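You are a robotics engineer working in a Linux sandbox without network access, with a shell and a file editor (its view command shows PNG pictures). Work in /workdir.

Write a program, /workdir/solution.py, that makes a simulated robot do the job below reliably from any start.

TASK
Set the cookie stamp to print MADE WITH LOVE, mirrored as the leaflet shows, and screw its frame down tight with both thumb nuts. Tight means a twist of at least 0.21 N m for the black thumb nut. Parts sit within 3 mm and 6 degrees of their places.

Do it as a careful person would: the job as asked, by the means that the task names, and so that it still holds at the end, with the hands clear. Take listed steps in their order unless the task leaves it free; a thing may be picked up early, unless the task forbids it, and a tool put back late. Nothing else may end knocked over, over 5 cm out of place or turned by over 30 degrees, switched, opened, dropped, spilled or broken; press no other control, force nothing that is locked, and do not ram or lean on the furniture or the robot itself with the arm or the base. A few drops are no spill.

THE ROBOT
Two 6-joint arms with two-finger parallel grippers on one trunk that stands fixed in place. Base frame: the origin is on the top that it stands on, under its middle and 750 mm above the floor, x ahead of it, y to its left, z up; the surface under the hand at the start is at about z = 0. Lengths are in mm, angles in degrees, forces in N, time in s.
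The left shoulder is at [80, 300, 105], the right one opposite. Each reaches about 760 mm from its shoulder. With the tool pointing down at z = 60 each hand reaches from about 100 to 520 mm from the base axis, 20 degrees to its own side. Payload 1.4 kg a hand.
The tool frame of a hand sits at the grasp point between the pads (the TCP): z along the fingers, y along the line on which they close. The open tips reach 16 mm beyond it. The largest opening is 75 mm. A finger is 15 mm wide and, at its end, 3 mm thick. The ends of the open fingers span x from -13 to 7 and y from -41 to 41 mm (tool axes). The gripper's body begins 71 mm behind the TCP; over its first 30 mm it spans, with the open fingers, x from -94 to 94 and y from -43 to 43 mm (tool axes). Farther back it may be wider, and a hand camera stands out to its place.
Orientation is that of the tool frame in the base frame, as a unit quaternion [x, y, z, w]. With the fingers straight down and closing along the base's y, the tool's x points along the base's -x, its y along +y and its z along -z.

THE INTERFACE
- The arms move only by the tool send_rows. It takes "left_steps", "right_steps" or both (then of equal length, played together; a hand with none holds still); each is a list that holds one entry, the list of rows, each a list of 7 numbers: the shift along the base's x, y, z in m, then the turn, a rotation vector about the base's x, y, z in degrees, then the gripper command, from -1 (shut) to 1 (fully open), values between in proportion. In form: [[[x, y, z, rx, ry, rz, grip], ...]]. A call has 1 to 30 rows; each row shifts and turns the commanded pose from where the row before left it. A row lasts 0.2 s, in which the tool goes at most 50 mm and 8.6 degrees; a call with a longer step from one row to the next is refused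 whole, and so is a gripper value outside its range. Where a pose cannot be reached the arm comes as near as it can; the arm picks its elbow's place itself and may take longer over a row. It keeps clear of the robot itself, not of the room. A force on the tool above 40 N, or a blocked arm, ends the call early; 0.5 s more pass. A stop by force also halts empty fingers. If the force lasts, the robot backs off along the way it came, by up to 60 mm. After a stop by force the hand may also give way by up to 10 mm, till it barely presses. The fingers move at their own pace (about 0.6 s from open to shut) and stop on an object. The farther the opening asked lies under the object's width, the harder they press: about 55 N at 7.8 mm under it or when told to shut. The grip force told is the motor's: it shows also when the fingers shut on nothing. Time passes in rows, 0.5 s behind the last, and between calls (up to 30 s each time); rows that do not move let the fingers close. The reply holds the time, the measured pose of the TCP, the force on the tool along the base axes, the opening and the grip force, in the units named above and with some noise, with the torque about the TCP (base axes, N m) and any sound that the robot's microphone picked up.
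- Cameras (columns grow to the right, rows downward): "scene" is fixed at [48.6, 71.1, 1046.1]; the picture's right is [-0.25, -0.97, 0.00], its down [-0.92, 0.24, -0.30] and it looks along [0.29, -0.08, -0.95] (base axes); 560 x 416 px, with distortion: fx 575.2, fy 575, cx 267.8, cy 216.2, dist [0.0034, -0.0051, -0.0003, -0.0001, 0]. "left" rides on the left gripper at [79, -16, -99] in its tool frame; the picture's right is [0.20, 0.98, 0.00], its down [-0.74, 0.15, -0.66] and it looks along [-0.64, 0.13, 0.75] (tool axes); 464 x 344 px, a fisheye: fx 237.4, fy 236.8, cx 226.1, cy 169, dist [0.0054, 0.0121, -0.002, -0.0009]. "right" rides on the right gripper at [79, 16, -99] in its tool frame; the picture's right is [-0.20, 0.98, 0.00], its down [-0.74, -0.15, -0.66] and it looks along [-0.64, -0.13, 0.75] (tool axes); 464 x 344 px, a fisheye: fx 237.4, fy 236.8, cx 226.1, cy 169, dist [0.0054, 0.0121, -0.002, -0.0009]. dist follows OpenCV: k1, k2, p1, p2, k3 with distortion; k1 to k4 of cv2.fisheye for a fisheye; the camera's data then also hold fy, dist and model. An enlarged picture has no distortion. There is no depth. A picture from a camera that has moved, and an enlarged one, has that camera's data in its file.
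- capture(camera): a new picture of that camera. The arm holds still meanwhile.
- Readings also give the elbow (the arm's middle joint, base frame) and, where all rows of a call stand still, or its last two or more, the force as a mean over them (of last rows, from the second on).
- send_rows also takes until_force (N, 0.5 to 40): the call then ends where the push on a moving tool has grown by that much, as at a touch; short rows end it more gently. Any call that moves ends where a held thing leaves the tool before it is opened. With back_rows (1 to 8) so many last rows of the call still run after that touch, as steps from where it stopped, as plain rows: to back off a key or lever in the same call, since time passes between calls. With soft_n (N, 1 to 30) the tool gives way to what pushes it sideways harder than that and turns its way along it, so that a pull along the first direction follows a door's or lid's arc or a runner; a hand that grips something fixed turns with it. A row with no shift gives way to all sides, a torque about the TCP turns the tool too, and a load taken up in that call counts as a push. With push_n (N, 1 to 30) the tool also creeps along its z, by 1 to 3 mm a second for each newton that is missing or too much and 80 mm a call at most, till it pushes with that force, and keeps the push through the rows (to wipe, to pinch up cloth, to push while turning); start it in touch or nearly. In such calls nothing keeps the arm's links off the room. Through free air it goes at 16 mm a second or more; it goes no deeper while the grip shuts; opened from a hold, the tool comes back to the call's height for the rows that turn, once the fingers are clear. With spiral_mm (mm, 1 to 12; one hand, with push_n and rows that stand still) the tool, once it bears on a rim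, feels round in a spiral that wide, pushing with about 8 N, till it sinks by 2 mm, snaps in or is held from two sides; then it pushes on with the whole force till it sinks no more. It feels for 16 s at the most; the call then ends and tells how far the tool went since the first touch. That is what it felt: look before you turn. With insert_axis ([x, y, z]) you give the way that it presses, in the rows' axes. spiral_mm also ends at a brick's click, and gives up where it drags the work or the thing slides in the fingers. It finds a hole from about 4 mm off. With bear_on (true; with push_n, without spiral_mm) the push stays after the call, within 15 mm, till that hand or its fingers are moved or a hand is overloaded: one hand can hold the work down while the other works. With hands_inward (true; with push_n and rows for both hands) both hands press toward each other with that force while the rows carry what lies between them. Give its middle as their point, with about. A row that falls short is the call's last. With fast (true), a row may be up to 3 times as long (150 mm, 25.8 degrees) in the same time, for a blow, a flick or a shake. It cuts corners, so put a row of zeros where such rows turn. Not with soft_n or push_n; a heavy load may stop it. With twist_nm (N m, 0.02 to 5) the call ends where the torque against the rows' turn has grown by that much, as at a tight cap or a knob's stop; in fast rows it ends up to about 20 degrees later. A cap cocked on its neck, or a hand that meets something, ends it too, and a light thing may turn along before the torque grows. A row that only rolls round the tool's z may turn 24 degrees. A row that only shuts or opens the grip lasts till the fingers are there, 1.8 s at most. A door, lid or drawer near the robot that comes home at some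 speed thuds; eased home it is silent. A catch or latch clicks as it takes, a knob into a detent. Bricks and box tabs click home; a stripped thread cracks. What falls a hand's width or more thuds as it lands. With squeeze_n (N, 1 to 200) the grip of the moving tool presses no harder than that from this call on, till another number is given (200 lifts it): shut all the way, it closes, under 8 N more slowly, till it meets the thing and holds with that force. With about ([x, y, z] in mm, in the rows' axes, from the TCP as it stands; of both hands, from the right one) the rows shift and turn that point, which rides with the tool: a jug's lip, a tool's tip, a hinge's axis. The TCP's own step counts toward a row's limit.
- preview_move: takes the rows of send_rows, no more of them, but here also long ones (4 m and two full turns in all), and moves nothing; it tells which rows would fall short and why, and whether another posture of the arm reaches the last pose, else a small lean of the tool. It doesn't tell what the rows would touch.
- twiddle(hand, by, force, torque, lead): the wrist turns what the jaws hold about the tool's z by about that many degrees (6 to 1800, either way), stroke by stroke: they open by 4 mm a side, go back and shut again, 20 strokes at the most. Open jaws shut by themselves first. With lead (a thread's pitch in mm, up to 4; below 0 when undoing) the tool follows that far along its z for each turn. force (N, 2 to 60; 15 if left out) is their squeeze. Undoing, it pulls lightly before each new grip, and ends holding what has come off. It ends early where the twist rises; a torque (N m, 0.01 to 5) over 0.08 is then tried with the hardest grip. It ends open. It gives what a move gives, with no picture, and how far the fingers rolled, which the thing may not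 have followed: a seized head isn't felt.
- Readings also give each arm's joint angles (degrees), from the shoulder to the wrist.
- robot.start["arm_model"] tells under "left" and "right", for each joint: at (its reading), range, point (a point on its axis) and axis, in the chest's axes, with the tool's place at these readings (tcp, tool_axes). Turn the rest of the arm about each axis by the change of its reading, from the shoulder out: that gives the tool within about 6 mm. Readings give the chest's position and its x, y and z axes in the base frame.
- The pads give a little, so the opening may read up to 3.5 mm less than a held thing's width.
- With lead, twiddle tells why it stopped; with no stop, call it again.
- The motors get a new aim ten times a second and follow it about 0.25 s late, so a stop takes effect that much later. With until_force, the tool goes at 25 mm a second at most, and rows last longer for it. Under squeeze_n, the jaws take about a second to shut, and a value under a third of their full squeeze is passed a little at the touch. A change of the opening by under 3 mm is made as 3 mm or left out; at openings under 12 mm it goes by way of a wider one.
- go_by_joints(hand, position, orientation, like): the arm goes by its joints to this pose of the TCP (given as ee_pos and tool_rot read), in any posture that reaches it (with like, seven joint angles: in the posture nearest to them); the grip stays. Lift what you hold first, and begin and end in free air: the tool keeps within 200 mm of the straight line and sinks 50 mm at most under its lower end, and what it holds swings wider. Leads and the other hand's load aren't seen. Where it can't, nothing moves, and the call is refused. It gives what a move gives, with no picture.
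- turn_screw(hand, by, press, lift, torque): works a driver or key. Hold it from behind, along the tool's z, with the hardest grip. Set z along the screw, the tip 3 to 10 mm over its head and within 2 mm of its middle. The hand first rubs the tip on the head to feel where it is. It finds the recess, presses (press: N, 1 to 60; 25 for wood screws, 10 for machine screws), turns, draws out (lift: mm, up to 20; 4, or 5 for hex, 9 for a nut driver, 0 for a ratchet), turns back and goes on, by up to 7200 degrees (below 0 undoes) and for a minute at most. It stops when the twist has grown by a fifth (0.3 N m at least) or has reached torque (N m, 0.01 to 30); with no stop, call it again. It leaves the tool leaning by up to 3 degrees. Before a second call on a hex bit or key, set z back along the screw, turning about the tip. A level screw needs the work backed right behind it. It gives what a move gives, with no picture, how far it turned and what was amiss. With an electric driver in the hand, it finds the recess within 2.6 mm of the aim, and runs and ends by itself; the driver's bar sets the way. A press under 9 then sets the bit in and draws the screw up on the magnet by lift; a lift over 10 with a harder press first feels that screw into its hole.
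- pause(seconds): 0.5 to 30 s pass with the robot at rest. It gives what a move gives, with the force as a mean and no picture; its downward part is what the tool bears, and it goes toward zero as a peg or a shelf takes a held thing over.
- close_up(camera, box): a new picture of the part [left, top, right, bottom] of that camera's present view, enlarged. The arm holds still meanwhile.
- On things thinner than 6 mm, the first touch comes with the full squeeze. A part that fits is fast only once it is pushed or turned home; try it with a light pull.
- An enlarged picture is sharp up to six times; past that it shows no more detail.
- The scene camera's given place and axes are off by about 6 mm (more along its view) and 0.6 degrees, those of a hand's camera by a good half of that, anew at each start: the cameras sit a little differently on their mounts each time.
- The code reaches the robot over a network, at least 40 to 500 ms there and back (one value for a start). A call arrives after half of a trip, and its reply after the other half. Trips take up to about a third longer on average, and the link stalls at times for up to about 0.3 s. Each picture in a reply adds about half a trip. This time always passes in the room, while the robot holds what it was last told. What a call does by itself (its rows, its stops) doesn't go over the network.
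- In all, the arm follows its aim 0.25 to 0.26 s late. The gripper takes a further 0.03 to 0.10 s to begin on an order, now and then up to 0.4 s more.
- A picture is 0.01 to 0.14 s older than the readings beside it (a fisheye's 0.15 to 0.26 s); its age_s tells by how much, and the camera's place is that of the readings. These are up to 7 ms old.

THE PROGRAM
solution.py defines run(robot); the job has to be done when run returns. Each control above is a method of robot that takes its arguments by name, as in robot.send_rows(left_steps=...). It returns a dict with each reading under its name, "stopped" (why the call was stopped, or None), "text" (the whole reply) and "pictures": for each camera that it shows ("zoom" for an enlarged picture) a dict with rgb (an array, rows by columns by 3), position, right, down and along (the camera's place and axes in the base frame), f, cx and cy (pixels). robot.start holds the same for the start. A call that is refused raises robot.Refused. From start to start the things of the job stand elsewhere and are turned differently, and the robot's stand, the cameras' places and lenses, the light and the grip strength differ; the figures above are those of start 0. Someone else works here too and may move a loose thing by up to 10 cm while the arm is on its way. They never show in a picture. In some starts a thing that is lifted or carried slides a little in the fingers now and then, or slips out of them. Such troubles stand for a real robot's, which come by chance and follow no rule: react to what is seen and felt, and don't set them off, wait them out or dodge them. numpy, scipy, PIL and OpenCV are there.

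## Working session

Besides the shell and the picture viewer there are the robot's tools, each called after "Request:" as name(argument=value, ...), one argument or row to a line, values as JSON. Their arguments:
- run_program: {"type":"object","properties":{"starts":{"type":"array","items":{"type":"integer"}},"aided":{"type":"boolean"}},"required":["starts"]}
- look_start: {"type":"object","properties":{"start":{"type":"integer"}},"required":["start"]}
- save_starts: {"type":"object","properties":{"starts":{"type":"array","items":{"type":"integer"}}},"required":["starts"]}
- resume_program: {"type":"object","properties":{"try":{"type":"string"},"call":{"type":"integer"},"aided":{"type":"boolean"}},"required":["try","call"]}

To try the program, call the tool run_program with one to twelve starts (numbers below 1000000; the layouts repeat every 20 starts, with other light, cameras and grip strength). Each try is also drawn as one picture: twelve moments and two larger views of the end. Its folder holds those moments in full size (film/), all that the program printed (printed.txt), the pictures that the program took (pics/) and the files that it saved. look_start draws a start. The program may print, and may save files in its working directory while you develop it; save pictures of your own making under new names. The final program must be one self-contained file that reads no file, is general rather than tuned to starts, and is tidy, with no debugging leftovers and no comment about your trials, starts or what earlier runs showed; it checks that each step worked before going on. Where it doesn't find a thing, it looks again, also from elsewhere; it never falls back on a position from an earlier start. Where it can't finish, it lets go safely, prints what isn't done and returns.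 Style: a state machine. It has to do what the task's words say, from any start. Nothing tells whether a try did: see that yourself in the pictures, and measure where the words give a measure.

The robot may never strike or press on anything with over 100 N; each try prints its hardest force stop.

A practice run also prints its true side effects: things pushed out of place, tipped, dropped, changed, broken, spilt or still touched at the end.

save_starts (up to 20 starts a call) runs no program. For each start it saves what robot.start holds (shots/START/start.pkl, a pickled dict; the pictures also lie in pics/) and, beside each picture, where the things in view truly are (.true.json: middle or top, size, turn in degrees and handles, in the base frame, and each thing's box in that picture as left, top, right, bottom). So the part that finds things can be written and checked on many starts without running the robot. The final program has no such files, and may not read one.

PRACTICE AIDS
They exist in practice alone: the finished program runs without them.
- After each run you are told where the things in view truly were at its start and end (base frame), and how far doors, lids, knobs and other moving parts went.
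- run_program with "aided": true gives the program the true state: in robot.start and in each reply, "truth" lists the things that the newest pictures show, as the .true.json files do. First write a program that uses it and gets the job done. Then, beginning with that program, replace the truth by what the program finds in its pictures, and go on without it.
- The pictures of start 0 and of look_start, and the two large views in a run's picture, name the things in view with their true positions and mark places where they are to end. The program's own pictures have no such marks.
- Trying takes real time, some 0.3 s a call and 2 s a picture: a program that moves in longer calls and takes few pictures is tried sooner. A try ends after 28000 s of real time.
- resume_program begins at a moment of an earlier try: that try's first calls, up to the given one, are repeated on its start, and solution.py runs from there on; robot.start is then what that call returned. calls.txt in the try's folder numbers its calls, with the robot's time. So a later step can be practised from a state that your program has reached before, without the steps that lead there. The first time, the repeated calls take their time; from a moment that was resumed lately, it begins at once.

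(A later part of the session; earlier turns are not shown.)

View /workdir/view/s0.png

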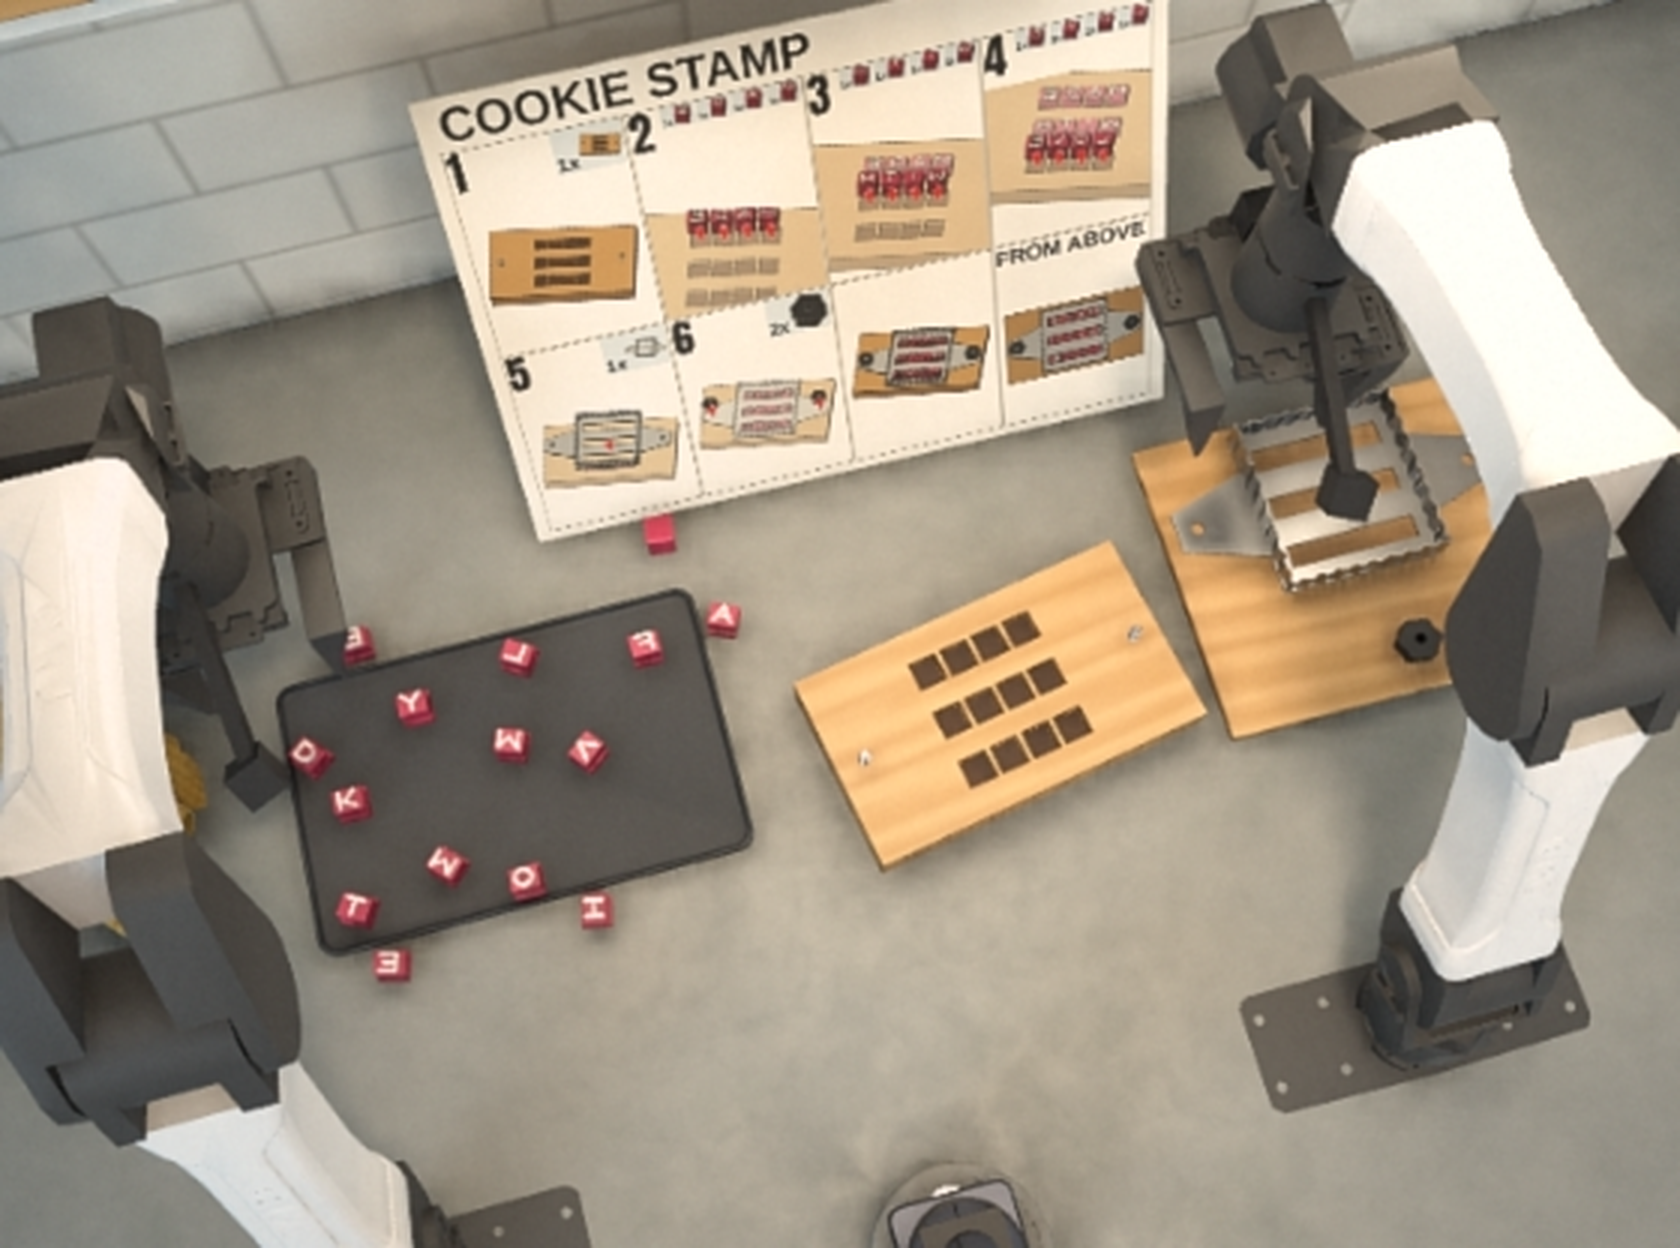

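View /workdir/view/m0.png

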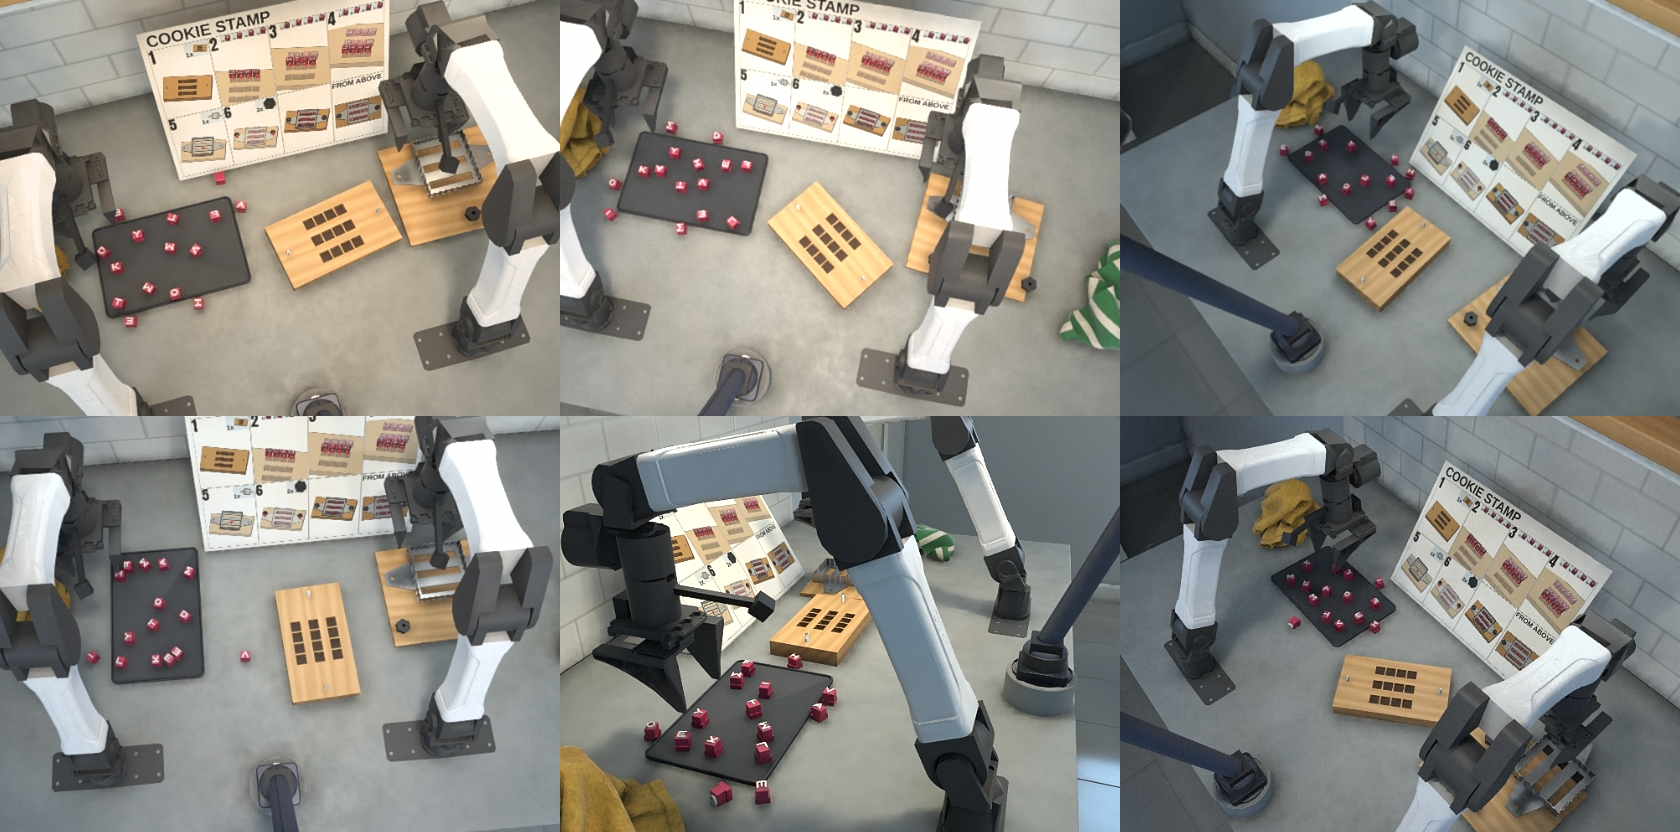

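View /workdir/view/m1.png

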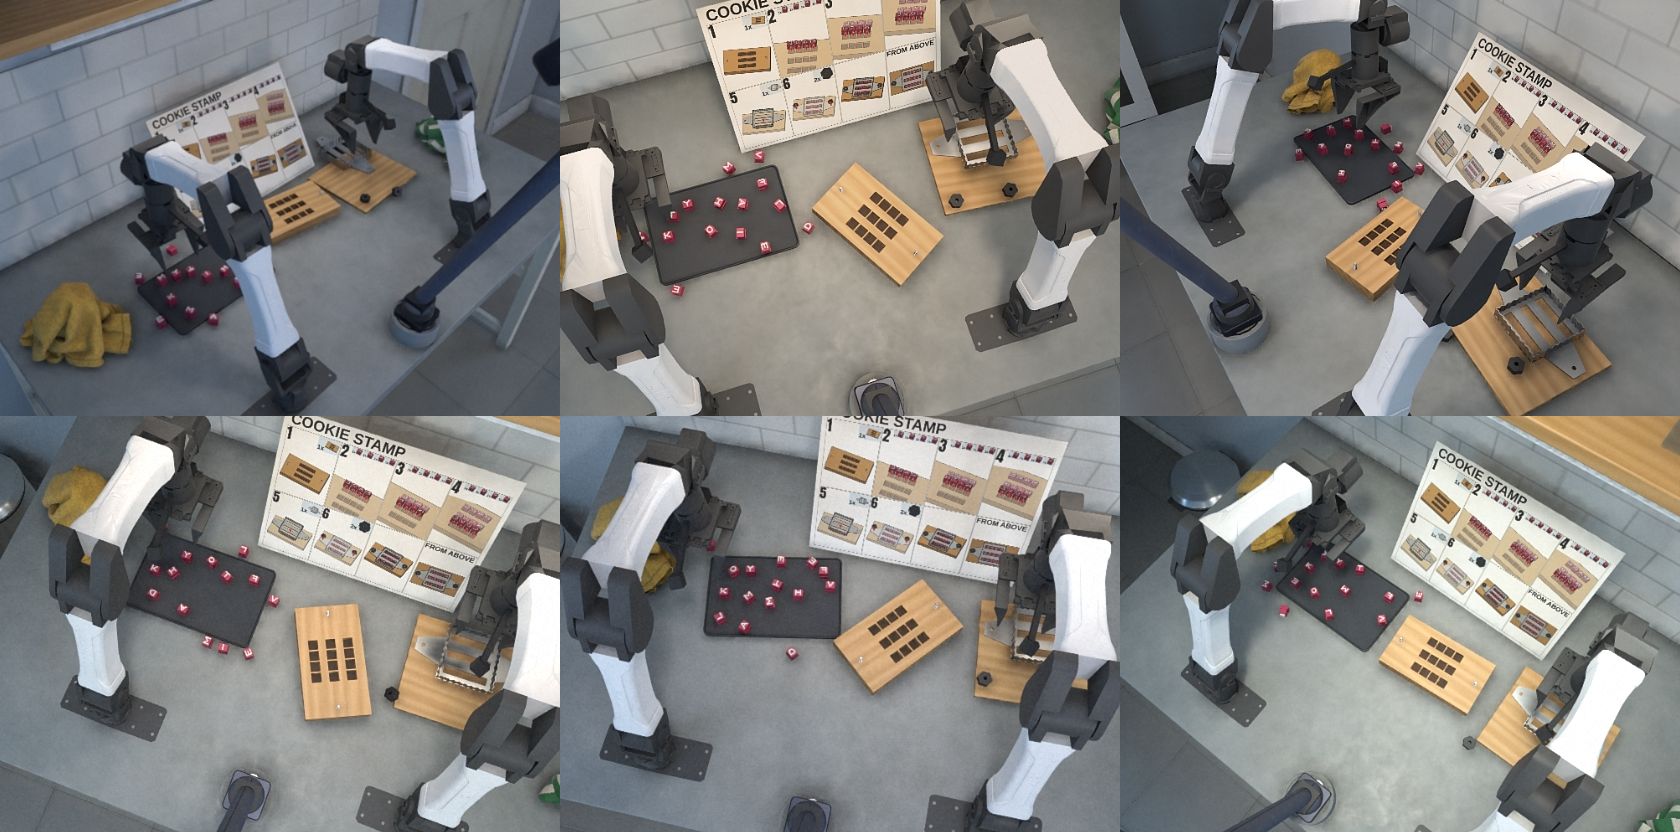

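View /workdir/view/m2.png

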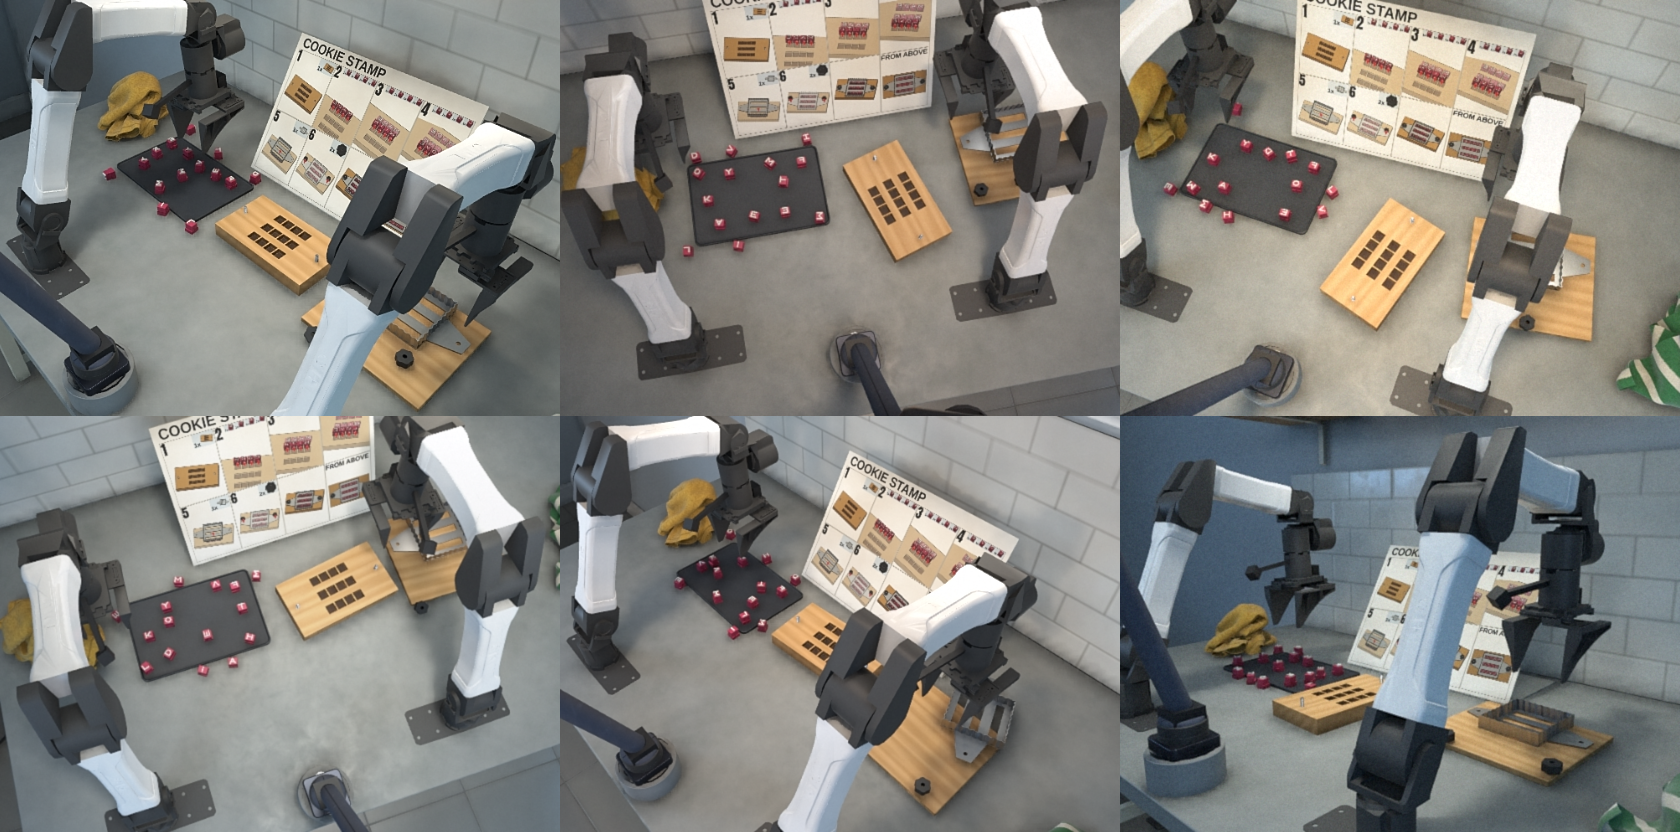

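```bash
cd /workdir && python3 -c "
import json,pickle
for s in range(20):
    T={}
    d=json.load(open(f'shots/{s}/pics/000_scene.true.json'))['things']
    st=pickle.load(open(f'shots/{s}/start.pkl','rb'))
    print('---',s,len(d),'cam',st['pictures']['scene']['position'],st['pictures']['scene']['f'],st['pictures']['scene']['rgb'].shape, st['left_ee_pos'],st['right_ee_pos'])
    print('  ', ' | '.join(f\"{t['name'].split()[-1]} {t['centre']} y{t['yaw']:.0f} t{t['tilt']}\" for t in d if 'tile' not in t['name']))
    print('  ', ' '.join(f\"{t['name'].split()[1]}({t['centre'][0]:.0f},{t['centre'][1]:.0f}\"+(f\",T{t['tilt']}\" if t['tilt'] else '')+')' for t in d if 'tile' in t['name']))
"
```

```text
--- 0 16 cam [  48.6   71.1 1046.1] 575.2 (416, 560, 3) [396.9, 294.5, 118.1] [398.5, -294.0, 125.6]
   block [303.0, -115.0, 22.0] y-80 t0 | frame [382.0, -365.0, 21.0] y-90 t0 | nut [273.0, -378.0, 18.0] y142 t0 | nut [265.0, -436.0, 18.0] y-105 t0
   m(292,234) a(402,35) d(380,302) e(243,278) m(356,181) i(471,60,T99) t(280,291) h(243,154) l(410,165) o(271,190) v(339,137) e(447,263)
--- 1 16 cam [  18.7 -139.9 1087.9] 575.2 (416, 560, 3) [398.4, 292.8, 117.6] [397.6, -293.3, 124.5]
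   block [271.0, -105.0, 22.0] y53 t0 | frame [382.0, -383.0, 21.0] y-96 t0 | nut [280.0, -307.0, 18.0] y65 t0 | nut [267.0, -485.0, 18.0] y-56 t0
   m(448,258) a(353,252) d(445,160) e(388,127) m(246,182) i(247,325) t(328,203) h(379,182) l(277,87) o(308,335) v(342,162) e(279,147)
--- 2 16 cam [-124.1 -387.1  930.7] 512.0 (416, 560, 3) [397.2, 294.0, 118.0] [397.1, -294.1, 125.2]
   block [265.0, 29.0, 22.0] y6 t0 | frame [376.0, -269.0, 21.0] y-94 t0 | nut [244.0, -275.0, 18.0] y-118 t0 | nut [280.0, -175.0, 18.0] y34 t0
   m(243,249) a(279,297) d(297,376) e(351,132) m(371,435) i(405,134) t(448,233) h(446,175) l(351,228) o(302,236) v(283,127) e(265,435)
--- 3 16 cam [ -53.3   27.1 1060.3] 575.2 (416, 560, 3) [397.3, 294.0, 117.3] [398.6, -294.7, 124.8]
   block [256.0, -96.0, 22.0] y-177 t0 | frame [379.0, -353.0, 21.0] y-87 t0 | nut [301.0, -424.0, 18.0] y92 t0 | nut [272.0, -264.0, 18.0] y-179 t0
   m(445,222) a(442,186) d(330,148) e(258,166) m(420,136) i(265,326) t(318,209) h(426,271) l(249,271) o(360,197) v(242,39) e(247,181)
--- 4 16 cam [ 44.8 802.7 490.5] 575.2 (416, 560, 3) [397.9, 294.1, 117.7] [397.7, -294.7, 124.6]
   block [378.0, -101.0, 22.0] y-91 t0 | frame [435.0, -365.0, 21.0] y-87 t0 | nut [301.0, -368.0, 18.0] y153 t0 | nut [346.0, -436.0, 18.0] y28 t0
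   m(344,233) a(294,159) d(345,353,T90) e(439,286) m(444,126) i(390,136) t(384,188) h(384,36) l(328,273) o(495,277) v(293,115) e(299,335)
--- 5 16 cam [ -33.8 -440.9  934.9] 535.9 (416, 560, 3) [398.4, 293.7, 117.7] [397.9, -294.8, 125.2]
   block [331.0, -14.0, 22.0] y-49 t0 | frame [436.0, -329.0, 21.0] y-180 t0 | nut [403.0, -215.0, 18.0] y162 t0 | nut [292.0, -281.0, 18.0] y169 t0
   m(340,371) a(383,288) d(275,262,T90) e(391,177) m(345,285) i(495,233) t(338,225) h(404,138) l(453,298) o(409,243) v(345,187) e(356,330)
--- 6 16 cam [-335.9  720.   992.9] 575.2 (416, 560, 3) [397.8, 294.4, 117.6] [398.0, -294.8, 124.8]
   block [423.0, -56.0, 22.0] y-99 t0 | frame [499.0, -344.0, 21.0] y-3 t0 | nut [327.0, -231.0, 18.0] y-10 t0 | nut [294.0, -319.0, 12.0] y-51 t52
   m(338,324) a(293,297) d(523,242,T99) e(496,349) m(455,316) i(395,235) t(432,253) h(380,196) l(490,93) o(334,153) v(334,194) e(363,384)
--- 7 16 cam [  55.9   78.1 1067.4] 575.2 (416, 560, 3) [397.4, 294.0, 127.6] [396.1, -294.1, 128.1]
   block [306.0, -100.0, 22.0] y-149 t0 | frame [414.0, -357.0, 21.0] y-94 t0 | nut [304.0, -259.0, 18.0] y-166 t0 | nut [294.0, -366.0, 18.0] y-118 t0
   m(497,142) a(416,134) d(337,27) e(292,291) m(408,334) i(361,152) t(431,267) h(431,176) l(393,67) o(382,205) v(504,79) e(322,115)
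--- 8 16 cam [ -72.4 -562.3  822.2] 536.2 (416, 560, 3) [398.1, 294.7, 113.5] [397.5, -294.6, 125.2]
   block [311.0, 5.0, 22.0] y-166 t0 | frame [428.0, -285.0, 21.0] y-96 t0 | nut [284.0, -209.0, 8.0] y-109 t0 | nut [339.0, -323.0, 18.0] y94 t0
   m(497,244) a(345,334) d(515,322,T90) e(343,401) m(364,108,T99) i(420,137) t(456,279) h(335,228) l(443,386) o(394,298) v(495,157) e(292,350)
--- 9 16 cam [  22.8  -36.5 1092.3] 575.2 (416, 560, 3) [397.8, 294.4, 117.2] [398.3, -294.7, 125.3]
   block [291.0, -64.0, 22.0] y-155 t0 | frame [389.0, -313.0, 21.0] y-88 t0 | nut [271.0, -194.0, 12.0] y2 t46 | nut [270.0, -397.0, 18.0] y33 t0
   m(447,363) a(287,247) d(296,316) e(259,383) m(243,178) i(242,144) t(382,192) h(353,297) l(448,181) o(402,232) v(369,85) e(249,94)
--- 10 16 cam [ -17.6  -46.1 1059.3] 575.2 (416, 560, 3) [397.1, 293.8, 117.7] [397.2, -294.6, 124.9]
   block [371.0, -91.0, 22.0] y-41 t0 | frame [430.0, -359.0, 21.0] y-87 t0 | nut [320.0, -265.0, 18.0] y85 t0 | nut [317.0, -439.0, 18.0] y154 t0
   m(387,211) a(326,203) d(294,101) e(478,168) m(384,168) i(486,321) t(425,163) h(415,117) l(333,255) o(437,256) v(445,59) e(488,105)
--- 11 16 cam [  47.9 -161.4 1072.1] 507.2 (416, 560, 3) [396.8, 294.1, 118.0] [398.0, -294.2, 124.8]
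   block [379.0, -41.0, 22.0] y-86 t0 | frame [432.0, -315.0, 21.0] y-90 t0 | nut [281.0, -192.0, 8.0] y-93 t0 | nut [307.0, -325.0, 18.0] y-6 t0
   m(300,384) a(442,322) d(276,310,T90) e(345,333) m(398,228) i(447,384) t(461,234) h(354,398) l(330,221) o(352,282) v(390,116) e(489,85)
--- 12 16 cam [-153.8 -518.6  751.7] 575.2 (416, 560, 3) [397.7, 294.0, 118.0] [398.4, -294.6, 124.9]
   block [395.0, 39.0, 22.0] y-89 t0 | frame [438.0, -224.0, 21.0] y-89 t0 | nut [287.0, -150.0, 11.0] y81 t33 | nut [350.0, -278.0, 18.0] y-8 t0
   m(327,325) a(351,418) d(497,218) e(442,442) m(386,327) i(294,266) t(498,343) h(278,444,T90) l(303,186) o(516,469,T90) v(433,327) e(440,280)
--- 13 16 cam [ -46.9   70.9 1047.9] 552.0 (416, 560, 3) [397.3, 293.8, 116.6] [397.3, -294.2, 124.6]
   block [282.0, -136.0, 22.0] y17 t0 | frame [384.0, -403.0, 21.0] y-89 t0 | nut [277.0, -394.0, 18.0] y-178 t0 | nut [271.0, -308.0, 18.0] y150 t0
   m(272,21) a(293,216) d(444,248) e(297,147) m(403,100) i(244,186) t(359,80) h(445,18) l(250,284) o(406,246) v(445,175) e(295,86)
--- 14 16 cam [ -89.1 -225.5 1029.5] 575.2 (416, 560, 3) [397.6, 293.7, 107.7] [397.8, -294.0, 124.8]
   block [255.0, -109.0, 22.0] y-15 t0 | frame [359.0, -365.0, 21.0] y-81 t0 | nut [258.0, -319.0, 18.0] y-72 t0 | nut [232.0, -384.0, 18.0] y8 t0
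   m(248,252) a(295,234) d(394,184) e(258,334) m(274,291) i(474,296,T99) t(403,140) h(242,201) l(358,34) o(346,103) v(313,36) e(282,100)
--- 15 16 cam [  25.3  101.1 1037.7] 528.2 (416, 560, 3) [397.7, 294.6, 116.2] [397.4, -294.0, 124.3]
   block [373.0, -160.0, 22.0] y-80 t0 | frame [432.0, -415.0, 21.0] y-90 t0 | nut [313.0, -458.0, 18.0] y-59 t0 | nut [284.0, -315.0, 10.0] y147 t27
   m(494,146) a(292,88) d(347,204) e(459,286) m(456,-13) i(294,149) t(395,37) h(328,41) l(333,254) o(413,187) v(459,74) e(361,121)
--- 16 16 cam [ -79.2 -537.9  851.1] 536.2 (416, 560, 3) [397.4, 294.2, 117.7] [397.8, -294.1, 125.2]
   block [412.0, -10.0, 22.0] y-85 t0 | frame [498.0, -314.0, 20.0] y22 t5 | nut [299.0, -139.0, 10.0] y90 t23 | nut [313.0, -337.0, 18.0] y43 t0
   m(329,273) a(377,340) d(496,200) e(294,375) m(350,137) i(293,164) t(421,230) h(495,306) l(335,179) o(488,444) v(363,385) e(376,205)
--- 17 16 cam [-314.4 -637.   347.1] 547.4 (416, 560, 3) [396.8, 294.4, 118.0] [397.9, -294.5, 124.8]
   block [321.0, 36.0, 22.0] y-3 t0 | frame [438.0, -258.0, 21.0] y-93 t0 | nut [309.0, -195.0, 18.0] y-128 t0 | nut [320.0, -359.0, 18.0] y-110 t0
   m(445,285) a(378,304) d(498,385) e(404,195) m(295,334) i(329,139) t(293,283) h(473,431) l(343,407) o(292,241) v(367,186) e(330,202)
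--- 18 16 cam [  91.2 -554.6  930. ] 575.2 (416, 560, 3) [397.0, 293.6, 117.2] [397.5, -294.4, 124.8]
   block [351.0, -44.0, 22.0] y13 t0 | frame [503.0, -357.0, 20.0] y168 t5 | nut [313.0, -273.0, 18.0] y40 t0 | nut [298.0, -214.0, 13.0] y-81 t50
   m(415,243) a(394,300) d(436,176) e(324,337) m(493,365) i(509,225,T90) t(394,175) h(292,109) l(389,86) o(323,167) v(294,222) e(392,383)
--- 19 16 cam [-223.2 -636.5  735.6] 547.3 (416, 560, 3) [397.4, 293.7, 117.5] [398.0, -294.3, 124.4]
   block [274.0, -131.0, 22.0] y-170 t0 | frame [382.0, -365.0, 21.0] y-90 t0 | nut [292.0, -420.0, 18.0] y81 t0 | nut [243.0, -242.0, 12.0] y142 t48
   m(344,335) a(256,225) d(307,242) e(287,293) m(445,81) i(447,221) t(445,282) h(245,333) l(440,144) o(260,157) v(424,39) e(299,124)
```

```bash
cd /workdir && cat > solution.py <<'EOF'
import numpy as np, pickle
def run(robot):
    print(robot.start.keys())
    if 'truth' in robot.start: print(robot.start['truth'])
    for box in [[140,0,270,100],[200,20,300,100],[260,0,400,100],[160,100,300,190],[270,70,400,160],[260,170,410,290],[375,120,500,240],[160,180,260,260],[90,230,210,330]]:
        r=robot.close_up(camera='scene',box=box)
        p=r['pictures']['zoom']
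        print({a:(b if a!='rgb' else b.shape) for a,b in p.items()})
    print(r['text'])
    r=robot.close_up(camera='left',box=[0,0,160,140])
    p=r['pictures']['zoom']
    print({a:(b if a!='rgb' else b.shape) for a,b in p.items()})
    r=robot.close_up(camera='right',box=[40,0,270,160])
    r=robot.close_up(camera='right',box=[260,120,464,280])
    r=robot.send_rows(left_steps=[[[0,0,0.02,0,0,0,1]]*3])
    print(r['text']); print(r.keys(), r['pictures'].keys())
EOF
```

```text
(no output)
```

Request:
run_program(
  starts=[0],
  aided=true,
)

```text
start 0: the program ran to its end; ended at 2 s after 13 calls; force stops 0; side effects: none; picture: runs/002_start0/film.png
truly, at the start (base frame, mm): cookie stamp block middle [303.0, -115.0, 22.0], turned -80.0 degrees; letter m tile middle [292.0, 234.0, 16.0], turned 45.0 degrees; letter a tile middle [402.0, 35.0, 12.0], turned -114.0 degrees; letter d tile middle [380.0, 302.0, 16.0], turned 39.0 degrees; letter e tile middle [243.0, 278.0, 12.0], turned -104.0 degrees; letter m tile middle [356.0, 181.0, 16.0], turned 70.0 degrees; letter i tile middle [471.0, 60.0, 8.0], turned -96.0 degrees; letter t tile middle [280.0, 291.0, 16.0], turned -119.0 degrees; letter h tile middle [243.0, 154.0, 12.0], turned 169.0 degrees; letter l tile middle [410.0, 165.0, 16.0], turned -123.0 degrees; letter o tile middle [271.0, 190.0, 16.0], turned 89.0 degrees; letter v tile middle [339.0, 137.0, 16.0], turned 129.0 degrees; letter e tile middle [447.0, 263.0, 12.0], turned -88.0 degrees; fluted stamp frame middle [382.0, -365.0, 21.0], turned -90.0 degrees; black thumb nut middle [273.0, -378.0, 18.0], turned 142.0 degrees; black thumb nut middle [265.0, -436.0, 18.0], turned -105.0 degrees
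truly, at the end (base frame, mm): cookie stamp block middle [303.0, -115.0, 22.0], turned -80.0 degrees; letter m tile middle [292.0, 234.0, 16.0], turned 45.0 degrees; letter a tile middle [402.0, 35.0, 12.0], turned -114.0 degrees; letter d tile middle [380.0, 302.0, 16.0], turned 39.0 degrees; letter e tile middle [243.0, 278.0, 12.0], turned -104.0 degrees; letter m tile middle [356.0, 181.0, 16.0], turned 70.0 degrees; letter i tile middle [471.0, 60.0, 8.0], turned -96.0 degrees; letter t tile middle [280.0, 291.0, 16.0], turned -119.0 degrees; letter h tile middle [243.0, 154.0, 12.0], turned 169.0 degrees; letter l tile middle [410.0, 165.0, 16.0], turned -123.0 degrees; letter o tile middle [271.0, 190.0, 16.0], turned 89.0 degrees; letter v tile middle [339.0, 137.0, 16.0], turned 129.0 degrees; letter e tile middle [447.0, 263.0, 12.0], turned -88.0 degrees; fluted stamp frame middle [382.0, -365.0, 21.0], turned -90.0 degrees; black thumb nut middle [273.0, -378.0, 18.0], turned 142.0 degrees; black thumb nut middle [265.0, -436.0, 18.0], turned -105.0 degrees
414, 560, 3)}
{'position': array([  48.6,   71.1, 1046.1]), 'right': array([-0.2496, -0.9683,  0.    ]), 'down': array([-0.9227,  0.2379, -0.3033]), 'along': array([ 0.2937, -0.0757, -0.9529]), 'f': 1981.2, 'cx': -304.5, 'cy': 331.4, 'age_s': 0.07, 'rgb': (414, 560, 3)}
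{'position': array([  48.6,   71.1, 1046.1]), 'right': array([-0.2496, -0.9683,  0.    ]), 'down': array([-0.9227,  0.2379, -0.3033]), 'along': array([ 0.2937, -0.0757, -0.9529]), 'f': 2975.0, 'cx': 578.8, 'cy': 187.0, 'age_s': 0.093, 'rgb': (414, 560, 3)}
{'position': array([  48.6,   71.1, 1046.1]), 'right': array([-0.2496, -0.9683,  0.    ]), 'down': array([-0.9227,  0.2379, -0.3033]), 'along': array([ 0.2937, -0.0757, -0.9529]), 'f': 2379.5, 'cx': 767.1, 'cy': -57.3, 'age_s': 0.116, 'rgb': (414, 560, 3)}
4.14 times; it has an f, cx and cy of its own
{'position': array([318.4, 278.5, 218.1]), 'right': array([-0.2052,  0.9787, -0.0103]), 'down': array([0.7408, 0.1622, 0.6518]), 'along': array([ 0.6397,  0.1261, -0.7583]), 'f': 229.9, 'cx': 492.8, 'cy': 492.8, 'age_s': 0.189, 'rgb': (464, 464, 3)}
time: 2.1
left_ee_pos: [398.6, 294.3, 152.7]
left_tool_rot: [-0.002, 1.0, -0.006, 0.01]
left_wrist_force: [-3.9, 0.1, -2.0]
left_ft_torque: [0.03, -0.02, -0.01]
left_finger_gap: 75.0
left_grasp_force: 0.1
left_joint angles: [0.5, 24.7, 0.0, 67.9, 86.3, 89.3, 0.7]
left_elbow: [190.1, 299.1, 345.2]
left hand out of reach, approached as far as the arm can: row 2 (row 2: joint 4 at its end (1 is at the shoulder); short by 5.0 mm and 0.0 degrees)
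right_ee_pos: [398.5, -293.7, 125.6]
right_tool_rot: [0.003, 1.0, 0.006, -0.003]
right_wrist_force: [-0.1, 0.1, -0.4]
right_ft_torque: [-0.01, -0.02, 0.01]
right_finger_gap: 75.0
right_grasp_force: 0.1
right_joint angles: [0.6, 25.3, 0.0, 73.5, 81.6, 89.3, 0.9]
right_elbow: [193.0, -299.0, 344.1]
left joints allow a turn about the tool's z of: [120.0, -120.0]
chest position: [0.1, -0.1, 105.0]
chest axes: [[1.0, 0.0, 0.0], [0.0, 1.0, 0.0], [0.0, 0.0, 1.0]]
dict_keys(['stopped', 'text', 'time', 'left_ee_pos', 'left_tool_rot', 'left_wrist_force', 'left_ft_torque', 'left_finger_gap', 'left_grasp_force', 'left_joint angles', 'left_elbow', 'left hand out of reach, approached as far as the arm can', 'right_ee_pos', 'right_tool_rot', 'right_wrist_force', 'right_ft_torque', 'right_finger_gap', 'right_grasp_force', 'right_joint angles', 'right_elbow', "left joints allow a turn about the tool's z of", 'chest position', 'chest axes', 'truth', 'pictures']) dict_keys([])
```

```bash
cd /workdir && ls -R runs | head -60; cat runs/002_start0/calls.txt; head -c 1500 runs/002_start0/printed.txt; python3 -c "
from PIL import Image
import glob
f=sorted(glob.glob('runs/002_start0/pics/*zoom*.png'))
print(f)
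W=Image.new('RGB',(560*3,416*3))
for i,x in enumerate(f[:9]): W.paste(Image.open(x),((i%3)*560,(i//3)*416))
W.save('view/z.png')
W=Image.new('RGB',(464*3,464))
for i,x in enumerate(f[9:12]): W.paste(Image.open(x),((i%3)*464,0))
W.save('view/z2.png')
"
```

```text
runs:
002_start0

runs/002_start0:
calls.txt
film
film.png
pics
printed.txt
solution.py

runs/002_start0/film:
00_0s.png
01_0s.png
02_0s.png
03_0s.png
04_0s.png
05_0s.png
06_2s.png
07_2s.png
08_2s.png
09_2s.png
10_2s.png
11_2s.png

runs/002_start0/pics:
000_left.json
000_left.png
000_right.json
000_right.png
000_scene.json
000_scene.png
001_zoom.json
001_zoom.png
002_zoom.json
002_zoom.png
003_zoom.json
003_zoom.png
004_zoom.json
004_zoom.png
005_zoom.json
005_zoom.png
006_zoom.json
006_zoom.png
007_zoom.json
007_zoom.png
008_zoom.json
008_zoom.png
009_zoom.json
009_zoom.png
010_zoom.json
010_zoom.png
011_zoom.json
011_zoom.png
012_zoom.json
012_zoom.png
1 0.1 s close_up
2 0.1 s close_up
3 0.2 s close_up
4 0.3 s close_up
5 0.4 s close_up
6 0.5 s close_up
7 0.6 s close_up
8 0.7 s close_up
9 0.8 s close_up
10 0.9 s close_up
11 1.0 s close_up
12 1.1 s close_up
13 2.1 s send_rows
dict_keys(['stopped', 'text', 'time', 'left_ee_pos', 'left_tool_rot', 'left_wrist_force', 'left_ft_torque', 'left_finger_gap', 'left_grasp_force', 'left_joint angles', 'left_elbow', 'right_ee_pos', 'right_tool_rot', 'right_wrist_force', 'right_ft_torque', 'right_finger_gap', 'right_grasp_force', 'right_joint angles', 'right_elbow', 'chest position', 'chest axes', 'truth', 'pictures', 'arm_model'])
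[{'name': 'cookie stamp block', 'centre': [303.0, -115.0, 22.0], 'size': [220.0, 125.0, 44.0], 'yaw': -80.0, 'tilt': 0, 'foot_top_z': [0.0, 44.0]}, {'name': 'letter m tile', 'centre': [292.0, 234.0, 16.0], 'size': [18.0, 18.0, 24.0], 'yaw': 45.0, 'tilt': 0, 'foot_top_z': [4.0, 28.0]}, {'name': 'letter a tile', 'centre': [402.0, 35.0, 12.0], 'size': [18.0, 18.0, 24.0], 'yaw': -114.0, 'tilt': 0, 'foot_top_z': [0.0, 24.0]}, {'name': 'letter d tile', 'centre': [380.0, 302.0, 16.0], 'size': [18.0, 18.0, 24.0], 'yaw': 39.0, 'tilt': 0, 'foot_top_z': [4.0, 28.0]}, {'name': 'letter e tile', 'centre': [243.0, 278.0, 12.0], 'size': [18.0, 18.0, 24.0], 'yaw': -104.0, 'tilt': 0, 'foot_top_z': [0.0, 24.0]}, {'name': 'letter m tile', 'centre': [356.0, 181.0, 16.0], 'size': [18.0, 18.0, 24.0], 'yaw': 70.0, 'tilt': 0, 'foot_top_z': [4.0, 28.0]}, {'name': 'letter i tile', 'centre': [471.0, 60.0, 8.0], 'size': [18.0, 18.0, 24.0], 'yaw': -96.0, 'tilt': 99, 'foot_top_z': [-2.0, 19.0]}, {'name': 'letter t tile', 'centre': [280.0, 291.0, 16.0], 'size': [18.0, 18.0, 24.0], 'yaw': -119.0, 'tilt': 0, 'foot_t['runs/002_start0/pics/001_zoom.png', 'runs/002_start0/pics/002_zoom.png', 'runs/002_start0/pics/003_zoom.png', 'runs/002_start0/pics/004_zoom.png', 'runs/002_start0/pics/005_zoom.png', 'runs/002_start0/pics/006_zoom.png', 'runs/002_start0/pics/007_zoom.png', 'runs/002_start0/pics/008_zoom.png', 'runs/002_start0/pics/009_zoom.png', 'runs/002_start0/pics/010_zoom.png', 'runs/002_start0/pics/011_zoom.png', 'runs/002_start0/pics/012_zoom.png']
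```

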